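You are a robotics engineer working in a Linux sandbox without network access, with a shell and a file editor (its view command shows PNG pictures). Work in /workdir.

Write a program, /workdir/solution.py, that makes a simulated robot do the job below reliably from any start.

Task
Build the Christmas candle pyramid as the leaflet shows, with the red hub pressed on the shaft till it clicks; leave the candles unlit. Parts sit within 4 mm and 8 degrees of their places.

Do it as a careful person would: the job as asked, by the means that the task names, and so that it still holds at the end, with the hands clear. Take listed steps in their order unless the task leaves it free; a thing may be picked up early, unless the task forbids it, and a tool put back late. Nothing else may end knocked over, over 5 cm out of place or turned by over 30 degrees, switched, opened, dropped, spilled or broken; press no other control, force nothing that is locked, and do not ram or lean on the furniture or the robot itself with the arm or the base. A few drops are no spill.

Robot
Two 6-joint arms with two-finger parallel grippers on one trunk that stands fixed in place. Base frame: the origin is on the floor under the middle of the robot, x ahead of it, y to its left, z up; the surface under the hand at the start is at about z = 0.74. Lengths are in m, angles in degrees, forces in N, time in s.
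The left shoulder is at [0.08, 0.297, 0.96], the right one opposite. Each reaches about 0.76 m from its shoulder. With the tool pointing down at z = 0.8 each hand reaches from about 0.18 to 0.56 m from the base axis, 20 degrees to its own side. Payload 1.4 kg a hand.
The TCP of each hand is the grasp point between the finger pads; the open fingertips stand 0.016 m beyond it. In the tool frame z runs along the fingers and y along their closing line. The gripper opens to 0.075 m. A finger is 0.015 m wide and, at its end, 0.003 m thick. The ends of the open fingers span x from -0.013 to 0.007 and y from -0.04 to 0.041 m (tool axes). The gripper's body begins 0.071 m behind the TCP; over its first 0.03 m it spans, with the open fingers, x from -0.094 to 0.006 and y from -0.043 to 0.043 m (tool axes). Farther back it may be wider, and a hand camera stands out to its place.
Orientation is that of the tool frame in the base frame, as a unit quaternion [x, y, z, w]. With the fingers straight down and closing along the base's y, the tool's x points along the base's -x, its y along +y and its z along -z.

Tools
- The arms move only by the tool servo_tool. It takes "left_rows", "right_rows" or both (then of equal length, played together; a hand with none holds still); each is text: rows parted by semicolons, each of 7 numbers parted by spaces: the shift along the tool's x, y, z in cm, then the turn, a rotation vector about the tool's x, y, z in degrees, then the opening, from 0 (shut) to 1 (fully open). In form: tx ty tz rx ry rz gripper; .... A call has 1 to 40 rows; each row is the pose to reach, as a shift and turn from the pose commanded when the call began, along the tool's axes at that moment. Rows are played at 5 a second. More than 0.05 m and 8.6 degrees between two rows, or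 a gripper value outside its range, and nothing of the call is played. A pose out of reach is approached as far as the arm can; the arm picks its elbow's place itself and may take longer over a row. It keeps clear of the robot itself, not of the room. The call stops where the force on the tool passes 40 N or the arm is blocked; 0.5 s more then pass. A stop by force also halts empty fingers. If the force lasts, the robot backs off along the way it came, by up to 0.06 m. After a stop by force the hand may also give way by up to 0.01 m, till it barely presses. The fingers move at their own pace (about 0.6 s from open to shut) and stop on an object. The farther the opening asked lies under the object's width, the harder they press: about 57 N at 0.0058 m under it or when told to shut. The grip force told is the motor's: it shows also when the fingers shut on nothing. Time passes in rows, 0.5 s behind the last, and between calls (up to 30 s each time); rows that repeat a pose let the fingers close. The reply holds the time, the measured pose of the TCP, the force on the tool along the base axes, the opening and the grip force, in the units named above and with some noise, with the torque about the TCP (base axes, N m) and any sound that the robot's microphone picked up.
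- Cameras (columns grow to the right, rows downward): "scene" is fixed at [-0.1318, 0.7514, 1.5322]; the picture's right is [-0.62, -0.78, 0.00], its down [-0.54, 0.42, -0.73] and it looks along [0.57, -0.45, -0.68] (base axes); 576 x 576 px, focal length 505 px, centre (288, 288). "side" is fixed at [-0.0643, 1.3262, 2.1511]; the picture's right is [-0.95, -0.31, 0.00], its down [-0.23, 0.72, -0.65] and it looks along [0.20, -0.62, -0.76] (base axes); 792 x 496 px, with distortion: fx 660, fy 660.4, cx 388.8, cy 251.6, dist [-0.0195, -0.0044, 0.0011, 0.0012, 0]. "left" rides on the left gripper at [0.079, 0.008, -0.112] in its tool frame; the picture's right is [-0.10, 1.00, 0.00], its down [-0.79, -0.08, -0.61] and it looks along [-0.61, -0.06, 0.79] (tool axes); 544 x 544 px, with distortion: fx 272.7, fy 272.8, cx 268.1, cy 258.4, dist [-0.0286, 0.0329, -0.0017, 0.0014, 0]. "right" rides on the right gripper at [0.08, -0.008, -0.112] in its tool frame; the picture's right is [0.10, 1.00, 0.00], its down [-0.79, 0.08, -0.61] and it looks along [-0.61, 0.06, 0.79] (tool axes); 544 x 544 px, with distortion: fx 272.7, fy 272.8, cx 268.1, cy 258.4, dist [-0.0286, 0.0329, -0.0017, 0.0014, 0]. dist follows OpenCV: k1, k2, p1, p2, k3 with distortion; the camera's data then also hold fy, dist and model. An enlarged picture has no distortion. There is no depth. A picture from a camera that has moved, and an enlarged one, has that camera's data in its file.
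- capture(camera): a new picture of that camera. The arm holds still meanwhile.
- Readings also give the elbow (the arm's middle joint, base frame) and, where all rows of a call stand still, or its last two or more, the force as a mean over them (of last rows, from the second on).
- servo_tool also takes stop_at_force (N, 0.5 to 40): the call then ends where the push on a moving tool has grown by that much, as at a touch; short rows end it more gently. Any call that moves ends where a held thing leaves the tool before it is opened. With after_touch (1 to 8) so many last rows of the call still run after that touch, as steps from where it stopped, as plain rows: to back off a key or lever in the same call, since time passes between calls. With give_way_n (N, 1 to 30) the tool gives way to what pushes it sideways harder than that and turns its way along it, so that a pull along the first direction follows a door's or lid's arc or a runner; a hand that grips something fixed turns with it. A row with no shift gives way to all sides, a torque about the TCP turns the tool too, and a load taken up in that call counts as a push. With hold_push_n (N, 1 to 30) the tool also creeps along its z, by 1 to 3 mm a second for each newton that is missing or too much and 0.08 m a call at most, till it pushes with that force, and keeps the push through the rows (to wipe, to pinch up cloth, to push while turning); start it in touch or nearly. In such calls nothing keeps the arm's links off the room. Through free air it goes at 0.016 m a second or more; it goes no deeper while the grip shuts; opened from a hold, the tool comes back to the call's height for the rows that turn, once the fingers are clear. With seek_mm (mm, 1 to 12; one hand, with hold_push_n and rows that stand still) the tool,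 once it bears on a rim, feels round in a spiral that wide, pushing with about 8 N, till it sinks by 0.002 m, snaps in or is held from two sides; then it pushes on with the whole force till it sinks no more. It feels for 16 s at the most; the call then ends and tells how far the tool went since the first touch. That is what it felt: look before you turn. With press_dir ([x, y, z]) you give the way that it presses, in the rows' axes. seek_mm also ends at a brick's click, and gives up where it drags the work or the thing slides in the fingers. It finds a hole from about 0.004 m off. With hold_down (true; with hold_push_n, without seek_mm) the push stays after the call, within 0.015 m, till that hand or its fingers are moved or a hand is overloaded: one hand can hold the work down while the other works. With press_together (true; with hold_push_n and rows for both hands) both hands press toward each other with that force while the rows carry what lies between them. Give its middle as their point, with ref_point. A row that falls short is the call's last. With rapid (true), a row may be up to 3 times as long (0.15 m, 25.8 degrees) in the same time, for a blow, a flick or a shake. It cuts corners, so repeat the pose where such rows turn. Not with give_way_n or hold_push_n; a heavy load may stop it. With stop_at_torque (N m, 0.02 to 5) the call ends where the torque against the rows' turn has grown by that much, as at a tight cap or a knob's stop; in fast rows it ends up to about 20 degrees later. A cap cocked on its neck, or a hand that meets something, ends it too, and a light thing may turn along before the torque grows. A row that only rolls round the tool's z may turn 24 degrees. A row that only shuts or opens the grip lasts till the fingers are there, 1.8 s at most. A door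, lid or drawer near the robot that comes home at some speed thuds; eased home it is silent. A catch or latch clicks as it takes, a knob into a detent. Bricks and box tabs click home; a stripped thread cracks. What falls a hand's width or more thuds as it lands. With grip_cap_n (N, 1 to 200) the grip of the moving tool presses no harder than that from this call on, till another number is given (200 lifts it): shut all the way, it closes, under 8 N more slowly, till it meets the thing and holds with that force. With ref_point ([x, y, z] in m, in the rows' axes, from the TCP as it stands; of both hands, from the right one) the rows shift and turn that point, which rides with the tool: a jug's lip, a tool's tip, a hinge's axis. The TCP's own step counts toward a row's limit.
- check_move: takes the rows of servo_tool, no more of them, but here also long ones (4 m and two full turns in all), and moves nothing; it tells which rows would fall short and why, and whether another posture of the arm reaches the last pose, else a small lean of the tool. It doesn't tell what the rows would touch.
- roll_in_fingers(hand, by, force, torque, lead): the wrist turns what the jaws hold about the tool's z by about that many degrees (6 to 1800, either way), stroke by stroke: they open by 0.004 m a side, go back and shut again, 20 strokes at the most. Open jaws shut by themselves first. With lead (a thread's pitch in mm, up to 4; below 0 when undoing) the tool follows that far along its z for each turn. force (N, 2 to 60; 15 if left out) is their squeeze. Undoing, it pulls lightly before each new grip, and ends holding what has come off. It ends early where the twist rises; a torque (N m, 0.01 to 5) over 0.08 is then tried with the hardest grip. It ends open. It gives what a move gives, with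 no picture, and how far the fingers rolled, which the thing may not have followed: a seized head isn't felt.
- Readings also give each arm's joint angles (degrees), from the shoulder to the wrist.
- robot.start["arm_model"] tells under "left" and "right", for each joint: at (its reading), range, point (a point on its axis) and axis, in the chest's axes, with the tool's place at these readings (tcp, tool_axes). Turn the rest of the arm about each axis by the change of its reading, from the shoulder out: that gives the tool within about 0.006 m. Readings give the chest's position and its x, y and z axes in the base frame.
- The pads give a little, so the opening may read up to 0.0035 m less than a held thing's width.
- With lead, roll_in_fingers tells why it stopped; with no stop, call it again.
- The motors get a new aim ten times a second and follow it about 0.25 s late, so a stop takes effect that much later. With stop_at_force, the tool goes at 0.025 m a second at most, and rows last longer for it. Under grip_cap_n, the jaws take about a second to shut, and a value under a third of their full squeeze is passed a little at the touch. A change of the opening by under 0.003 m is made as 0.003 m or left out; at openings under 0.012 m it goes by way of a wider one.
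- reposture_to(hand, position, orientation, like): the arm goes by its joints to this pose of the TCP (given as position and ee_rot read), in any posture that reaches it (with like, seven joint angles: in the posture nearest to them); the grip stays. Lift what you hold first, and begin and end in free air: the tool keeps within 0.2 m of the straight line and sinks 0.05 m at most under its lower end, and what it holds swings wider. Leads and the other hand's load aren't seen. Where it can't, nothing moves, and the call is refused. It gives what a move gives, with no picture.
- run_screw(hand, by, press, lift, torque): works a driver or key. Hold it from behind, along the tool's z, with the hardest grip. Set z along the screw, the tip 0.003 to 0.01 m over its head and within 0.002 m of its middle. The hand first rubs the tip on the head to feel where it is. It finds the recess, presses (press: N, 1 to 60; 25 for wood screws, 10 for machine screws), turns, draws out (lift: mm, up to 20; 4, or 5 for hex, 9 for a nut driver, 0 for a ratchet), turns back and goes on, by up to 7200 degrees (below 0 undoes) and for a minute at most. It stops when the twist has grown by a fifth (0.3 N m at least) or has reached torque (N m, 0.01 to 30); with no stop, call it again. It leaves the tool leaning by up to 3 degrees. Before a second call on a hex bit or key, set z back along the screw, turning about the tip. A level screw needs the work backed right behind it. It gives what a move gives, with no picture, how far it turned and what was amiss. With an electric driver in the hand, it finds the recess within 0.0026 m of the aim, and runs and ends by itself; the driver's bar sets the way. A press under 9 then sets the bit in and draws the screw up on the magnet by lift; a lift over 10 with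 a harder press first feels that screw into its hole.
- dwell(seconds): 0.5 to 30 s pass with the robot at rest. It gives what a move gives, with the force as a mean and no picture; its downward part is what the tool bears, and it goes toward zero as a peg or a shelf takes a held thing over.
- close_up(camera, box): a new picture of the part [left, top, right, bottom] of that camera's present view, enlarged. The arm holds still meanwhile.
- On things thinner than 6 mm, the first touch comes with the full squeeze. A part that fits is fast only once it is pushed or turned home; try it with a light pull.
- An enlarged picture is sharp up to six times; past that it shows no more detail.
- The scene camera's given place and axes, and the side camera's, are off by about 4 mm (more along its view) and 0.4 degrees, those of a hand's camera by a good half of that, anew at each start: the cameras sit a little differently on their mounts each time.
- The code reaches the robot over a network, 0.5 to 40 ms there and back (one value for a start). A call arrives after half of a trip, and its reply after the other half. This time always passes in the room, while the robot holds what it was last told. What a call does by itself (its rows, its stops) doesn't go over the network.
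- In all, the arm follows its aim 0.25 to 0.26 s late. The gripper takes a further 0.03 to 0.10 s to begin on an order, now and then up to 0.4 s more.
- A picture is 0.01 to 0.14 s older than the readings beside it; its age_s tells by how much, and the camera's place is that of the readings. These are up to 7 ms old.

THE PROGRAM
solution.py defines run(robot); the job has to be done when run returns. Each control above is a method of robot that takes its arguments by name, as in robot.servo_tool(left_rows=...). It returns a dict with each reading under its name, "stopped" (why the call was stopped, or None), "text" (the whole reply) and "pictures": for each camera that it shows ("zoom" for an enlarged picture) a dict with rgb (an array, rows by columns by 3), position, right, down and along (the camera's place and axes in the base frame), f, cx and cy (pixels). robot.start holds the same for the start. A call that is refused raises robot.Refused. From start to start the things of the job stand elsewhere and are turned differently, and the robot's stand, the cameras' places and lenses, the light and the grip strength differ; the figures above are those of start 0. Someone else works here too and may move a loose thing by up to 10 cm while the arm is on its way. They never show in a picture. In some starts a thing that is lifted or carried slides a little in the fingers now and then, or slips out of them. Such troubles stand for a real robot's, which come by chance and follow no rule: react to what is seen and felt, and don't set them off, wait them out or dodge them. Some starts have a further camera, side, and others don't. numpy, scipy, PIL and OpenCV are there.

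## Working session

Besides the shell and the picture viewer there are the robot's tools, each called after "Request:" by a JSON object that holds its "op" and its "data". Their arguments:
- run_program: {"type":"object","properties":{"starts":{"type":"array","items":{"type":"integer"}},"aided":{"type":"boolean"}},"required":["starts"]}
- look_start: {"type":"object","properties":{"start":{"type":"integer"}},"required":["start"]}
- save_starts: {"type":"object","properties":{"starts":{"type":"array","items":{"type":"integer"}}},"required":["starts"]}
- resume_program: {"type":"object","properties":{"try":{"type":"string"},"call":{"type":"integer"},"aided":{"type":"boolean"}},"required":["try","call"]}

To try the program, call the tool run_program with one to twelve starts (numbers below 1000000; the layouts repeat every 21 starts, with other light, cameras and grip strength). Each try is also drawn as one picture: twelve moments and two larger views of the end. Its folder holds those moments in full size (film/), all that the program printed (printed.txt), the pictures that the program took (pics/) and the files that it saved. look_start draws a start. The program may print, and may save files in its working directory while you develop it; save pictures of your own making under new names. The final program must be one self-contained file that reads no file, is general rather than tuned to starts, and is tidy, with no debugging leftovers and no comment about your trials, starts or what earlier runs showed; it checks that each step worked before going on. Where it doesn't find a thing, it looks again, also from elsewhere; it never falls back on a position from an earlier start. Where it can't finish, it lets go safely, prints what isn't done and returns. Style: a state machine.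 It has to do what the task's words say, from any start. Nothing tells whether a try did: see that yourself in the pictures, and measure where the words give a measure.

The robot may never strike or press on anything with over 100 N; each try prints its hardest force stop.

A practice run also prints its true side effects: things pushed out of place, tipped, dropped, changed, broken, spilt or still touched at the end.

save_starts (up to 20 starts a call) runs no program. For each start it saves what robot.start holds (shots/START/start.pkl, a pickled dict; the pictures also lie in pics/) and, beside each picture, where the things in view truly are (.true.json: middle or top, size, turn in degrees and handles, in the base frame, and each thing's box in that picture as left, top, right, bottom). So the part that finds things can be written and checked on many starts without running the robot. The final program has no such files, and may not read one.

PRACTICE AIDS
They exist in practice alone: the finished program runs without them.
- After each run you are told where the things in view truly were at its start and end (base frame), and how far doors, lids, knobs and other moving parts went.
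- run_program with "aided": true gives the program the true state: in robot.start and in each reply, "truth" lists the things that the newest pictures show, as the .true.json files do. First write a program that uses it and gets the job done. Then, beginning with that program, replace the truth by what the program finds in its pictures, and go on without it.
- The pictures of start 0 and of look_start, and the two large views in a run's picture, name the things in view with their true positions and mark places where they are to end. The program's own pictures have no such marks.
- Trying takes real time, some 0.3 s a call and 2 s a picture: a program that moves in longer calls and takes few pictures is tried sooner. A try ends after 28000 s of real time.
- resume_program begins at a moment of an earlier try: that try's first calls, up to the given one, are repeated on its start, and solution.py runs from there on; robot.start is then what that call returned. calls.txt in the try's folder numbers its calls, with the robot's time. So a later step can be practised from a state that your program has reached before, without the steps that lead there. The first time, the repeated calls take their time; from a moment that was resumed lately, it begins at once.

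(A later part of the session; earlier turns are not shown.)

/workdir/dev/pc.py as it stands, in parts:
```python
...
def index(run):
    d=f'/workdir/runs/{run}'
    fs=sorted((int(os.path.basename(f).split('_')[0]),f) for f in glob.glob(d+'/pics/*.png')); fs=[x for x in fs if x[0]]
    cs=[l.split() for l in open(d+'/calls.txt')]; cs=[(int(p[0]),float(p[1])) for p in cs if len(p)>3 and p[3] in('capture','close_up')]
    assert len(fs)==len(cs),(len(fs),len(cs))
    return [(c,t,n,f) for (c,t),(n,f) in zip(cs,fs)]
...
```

```bash
cd /workdir; sed -n 1008,1036p runs/054_start305/calls.txt | tr '\n' ';'; python3 dev/pc.py 054_start305 320 5 1003 1046 1 ''; cp tmp/a.png tmp/b.png; cd dev; python3 - <<'E'
from pc import *
ims=[]
for d in sorted(glob.glob('/workdir/runs/054_*')):
    z=[x for x in index(os.path.basename(d)) if 'zoom' in x[3]]
    im=cv2.resize(cv2.imread(z[-12][3]),(400,400),interpolation=cv2.INTER_AREA); cv2.putText(im,d[-3:],(4,18),0,.6,(0,255,255),2); ims.append(im)
cv2.imwrite('/workdir/tmp/c.png',np.vstack([np.hstack(ims[k:k+4]) for k in (0,4,8)]))
E
```

```text
1008 1144.0 s capture;1009 1144.0 s close_up;1010 1144.8 s servo_tool;1011 1144.9 s capture;1012 1144.9 s close_up;1013 1146.2 s servo_tool;1014 1149.9 s servo_tool;1015 1151.5 s dwell;1016 1152.6 s servo_tool;1017 1153.3 s servo_tool;1018 1155.1 s servo_tool;1019 1156.2 s dwell;1020 1156.9 s reposture_to;1021 1157.9 s dwell;1022 1158.7 s reposture_to;1023 1160.4 s servo_tool;1024 1161.5 s dwell;1025 1162.2 s reposture_to;1026 1168.6 s capture;1027 1168.7 s close_up;1028 1173.1 s dwell;1029 1174.9 s servo_tool;1030 1176.9 s servo_tool;1031 1177.9 s dwell;1032 1178.6 s reposture_to;1033 1190.7 s servo_tool;1034 1191.8 s servo_tool;1035 1191.8 s capture;1036 1191.9 s capture;16
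```

View /workdir/tmp/b.png

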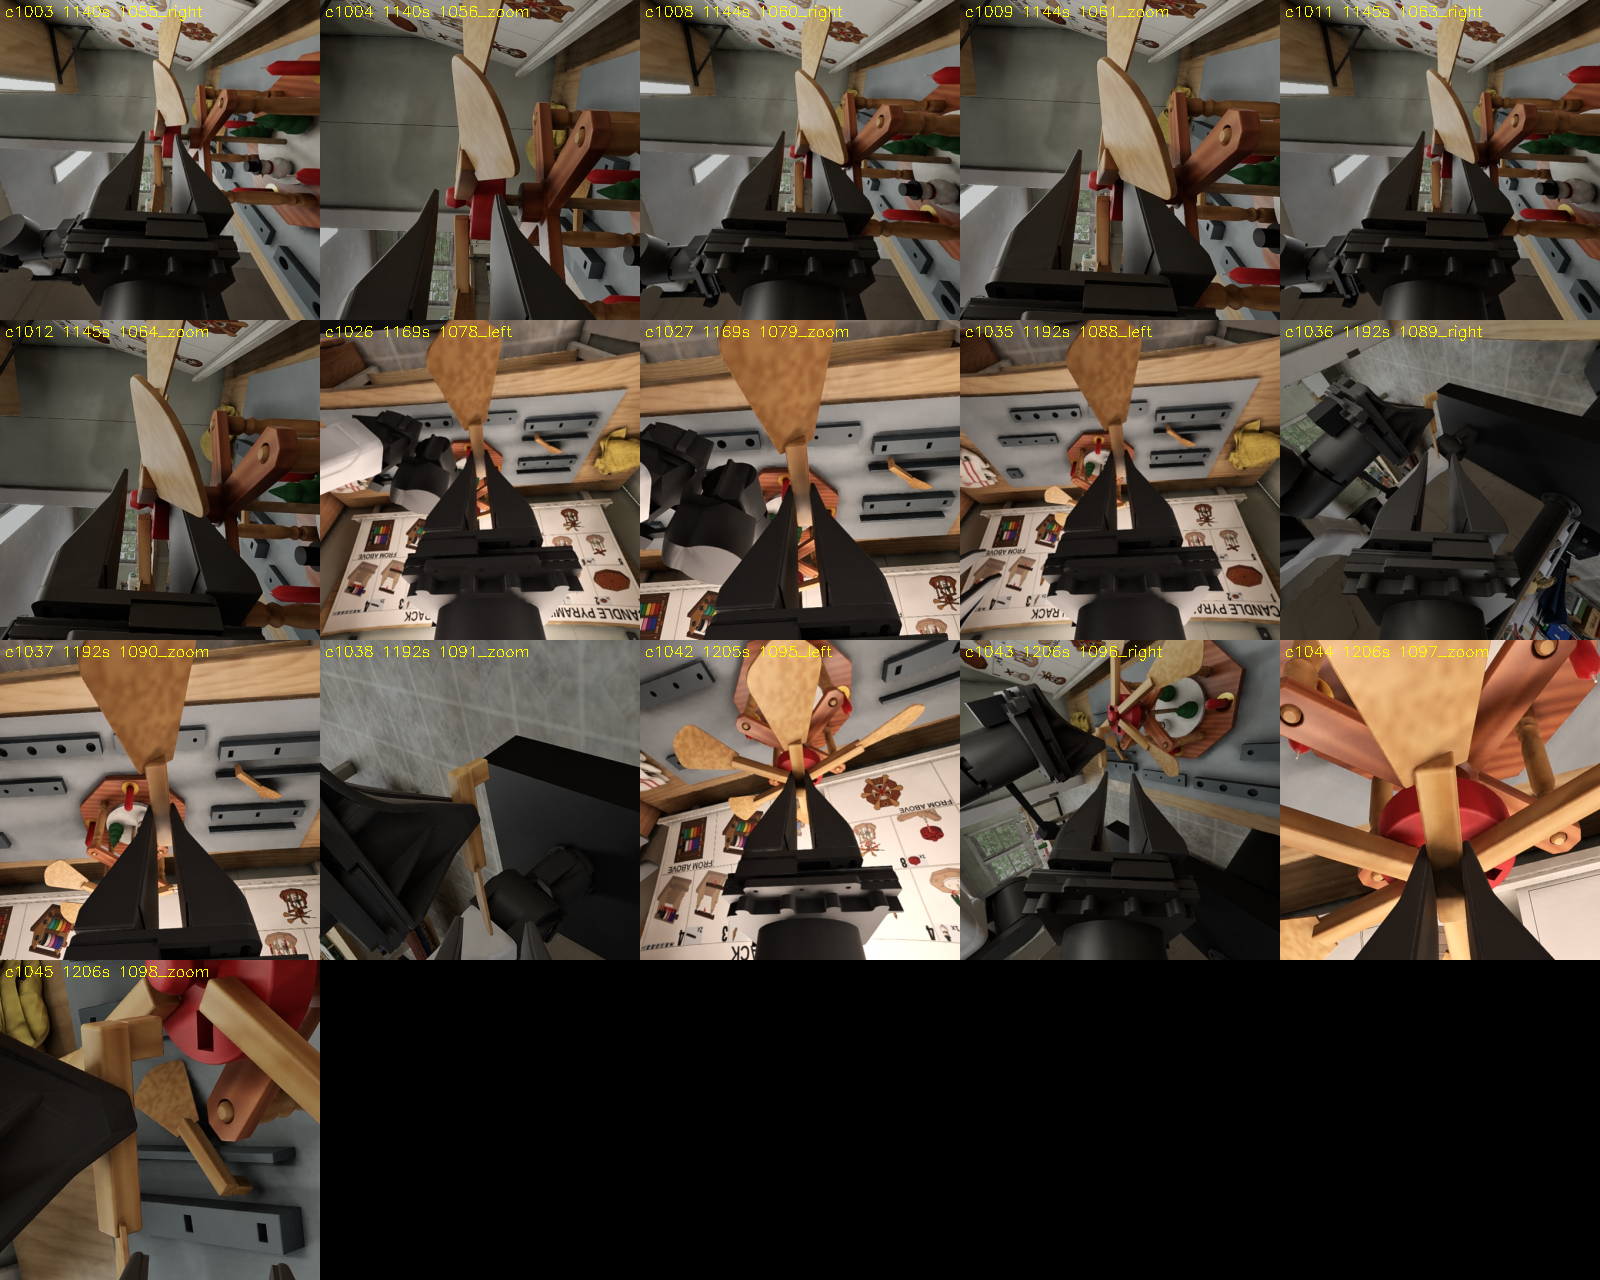

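View /workdir/tmp/c.png

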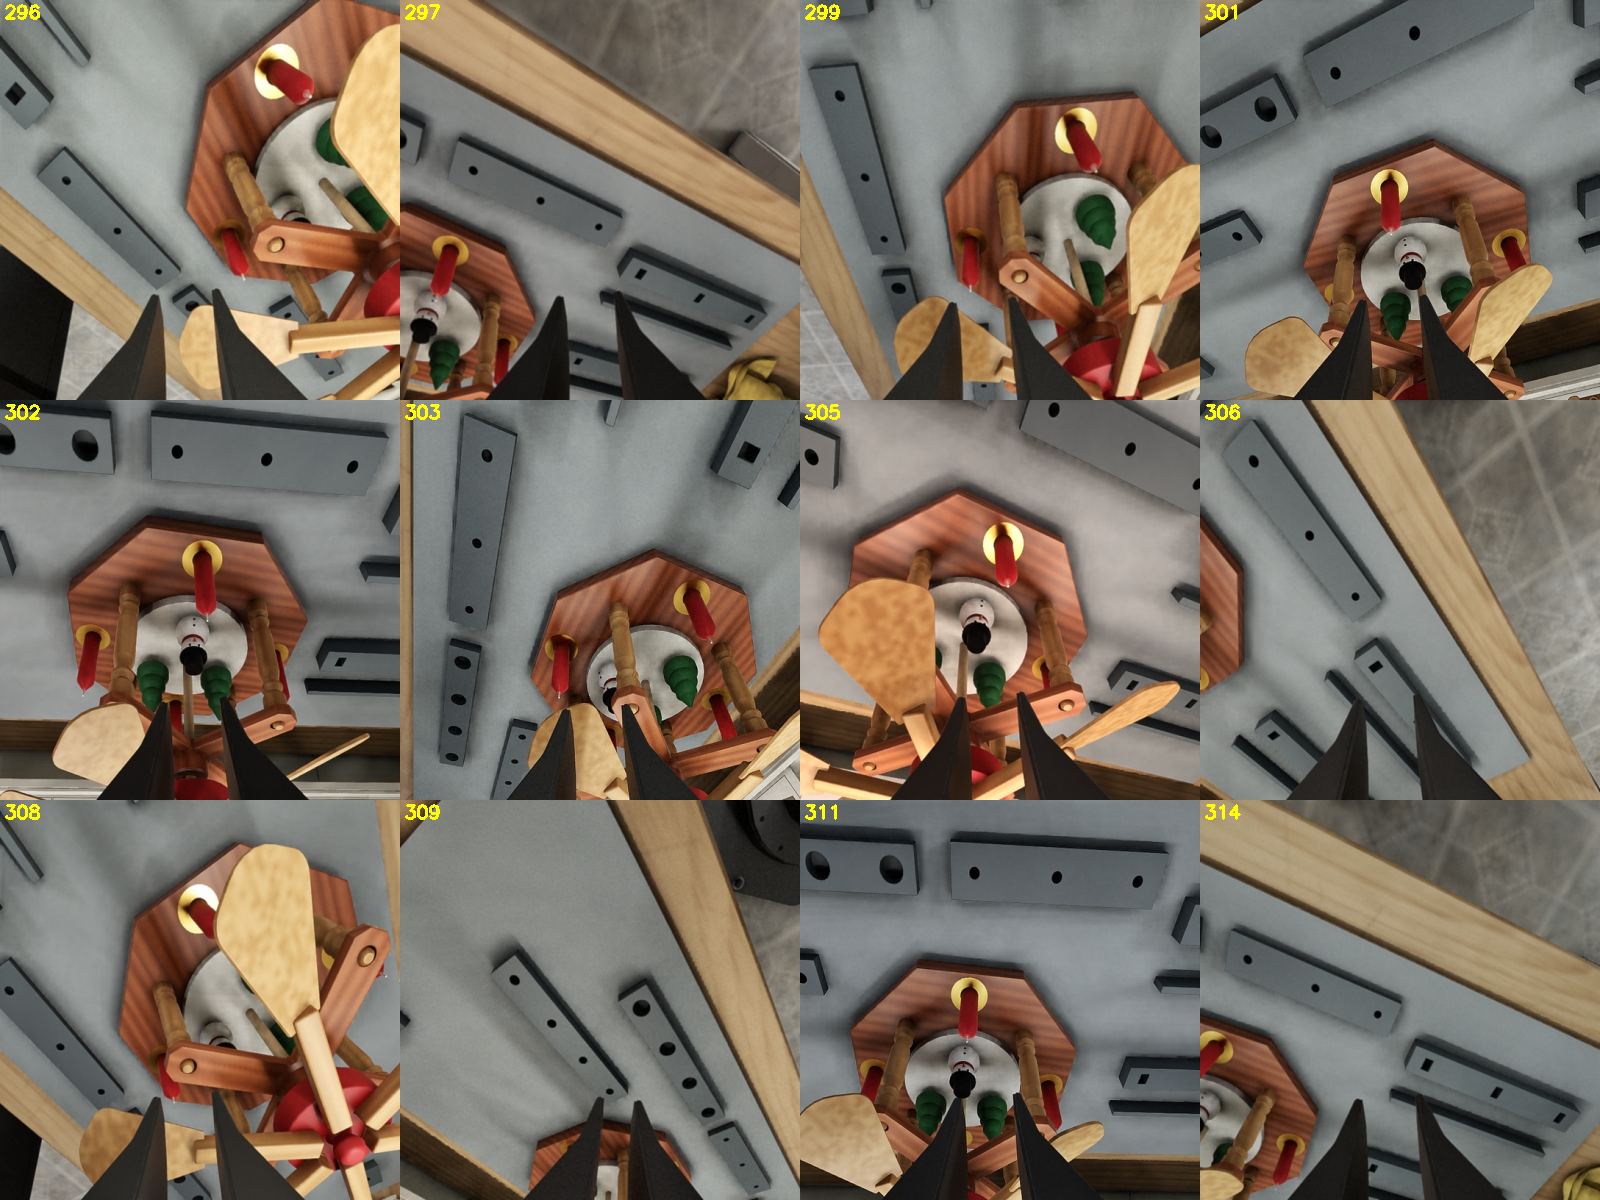

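```bash
cd /workdir/dev; python3 - <<'E'
from pc import *
def tile(f,t,s):
    im=cv2.resize(f,(s,s),interpolation=cv2.INTER_AREA); cv2.putText(im,t,(4,18),0,.55,(0,255,255),2); return im
ims=[]
for d in sorted(glob.glob('/workdir/runs/054_*')):
    z=[cv2.imread(x[3]) for x in [x for x in index(os.path.basename(d)) if 'zoom' in x[3]][-18:]]
    def green(im):
        b,g,r=im.astype(int).transpose(2,0,1); return ((g>r+15)&(g>b+8)).sum()
    z.sort(key=green); ims+=[tile(z[-1],d[-3:],266),tile(z[-3],d[-3:],266)]
cv2.imwrite('/workdir/tmp/c.png',np.vstack([np.hstack(ims[k:k+6]) for k in range(0,24,6)]))
rows=[]
for s,c in ((296,1111),(296,1158),(302,1055),(305,960),(308,1056),(311,807)):
    ix=index(f'054_start{s}'); b=[x for x in ix if x[0]<c and 'zoom' not in x[3]][-3:]; a=[x for x in ix if x[0]>c and 'zoom' not in x[3]][:3]
    rows.append(np.hstack([tile(cv2.imread(x[3]),f'{s} c{x[0]}',250) for x in b+a]))
cv2.imwrite('/workdir/tmp/b.png',np.vstack(rows))
E
echo done
```

```text
done
```

View /workdir/tmp/c.png

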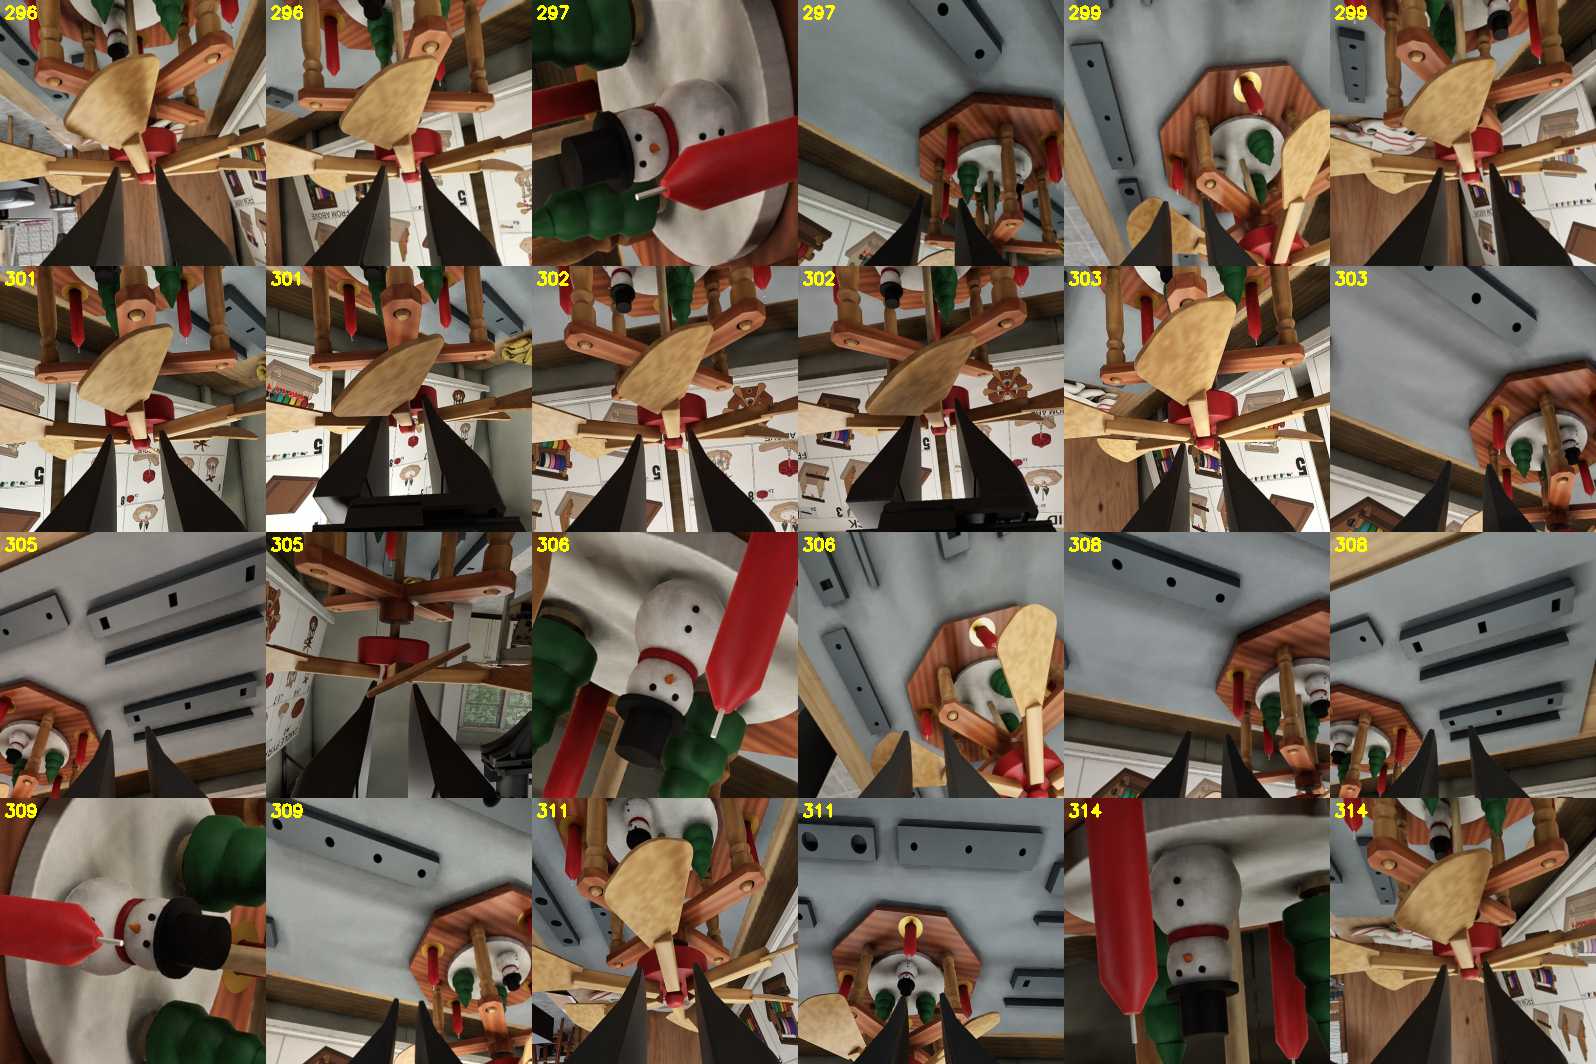

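View /workdir/tmp/b.png

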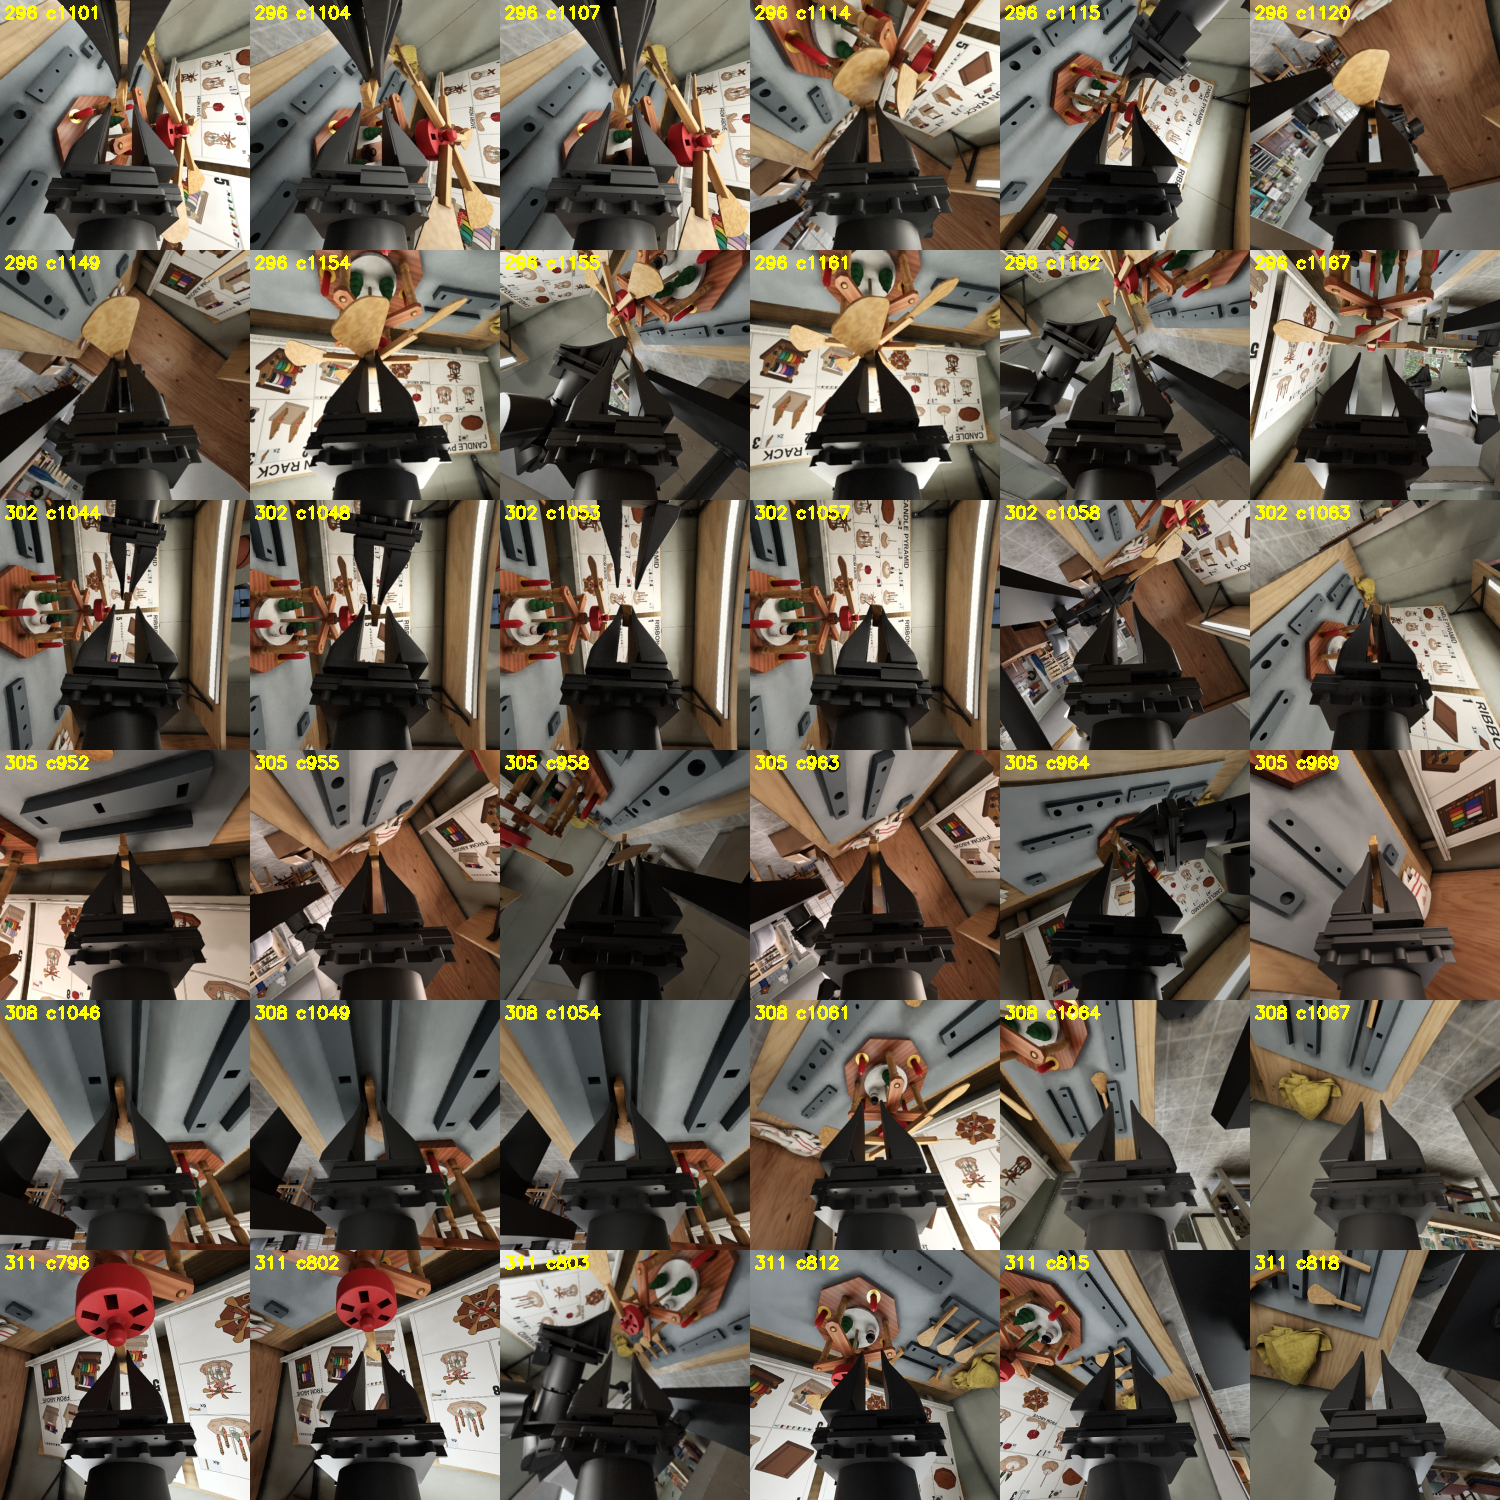

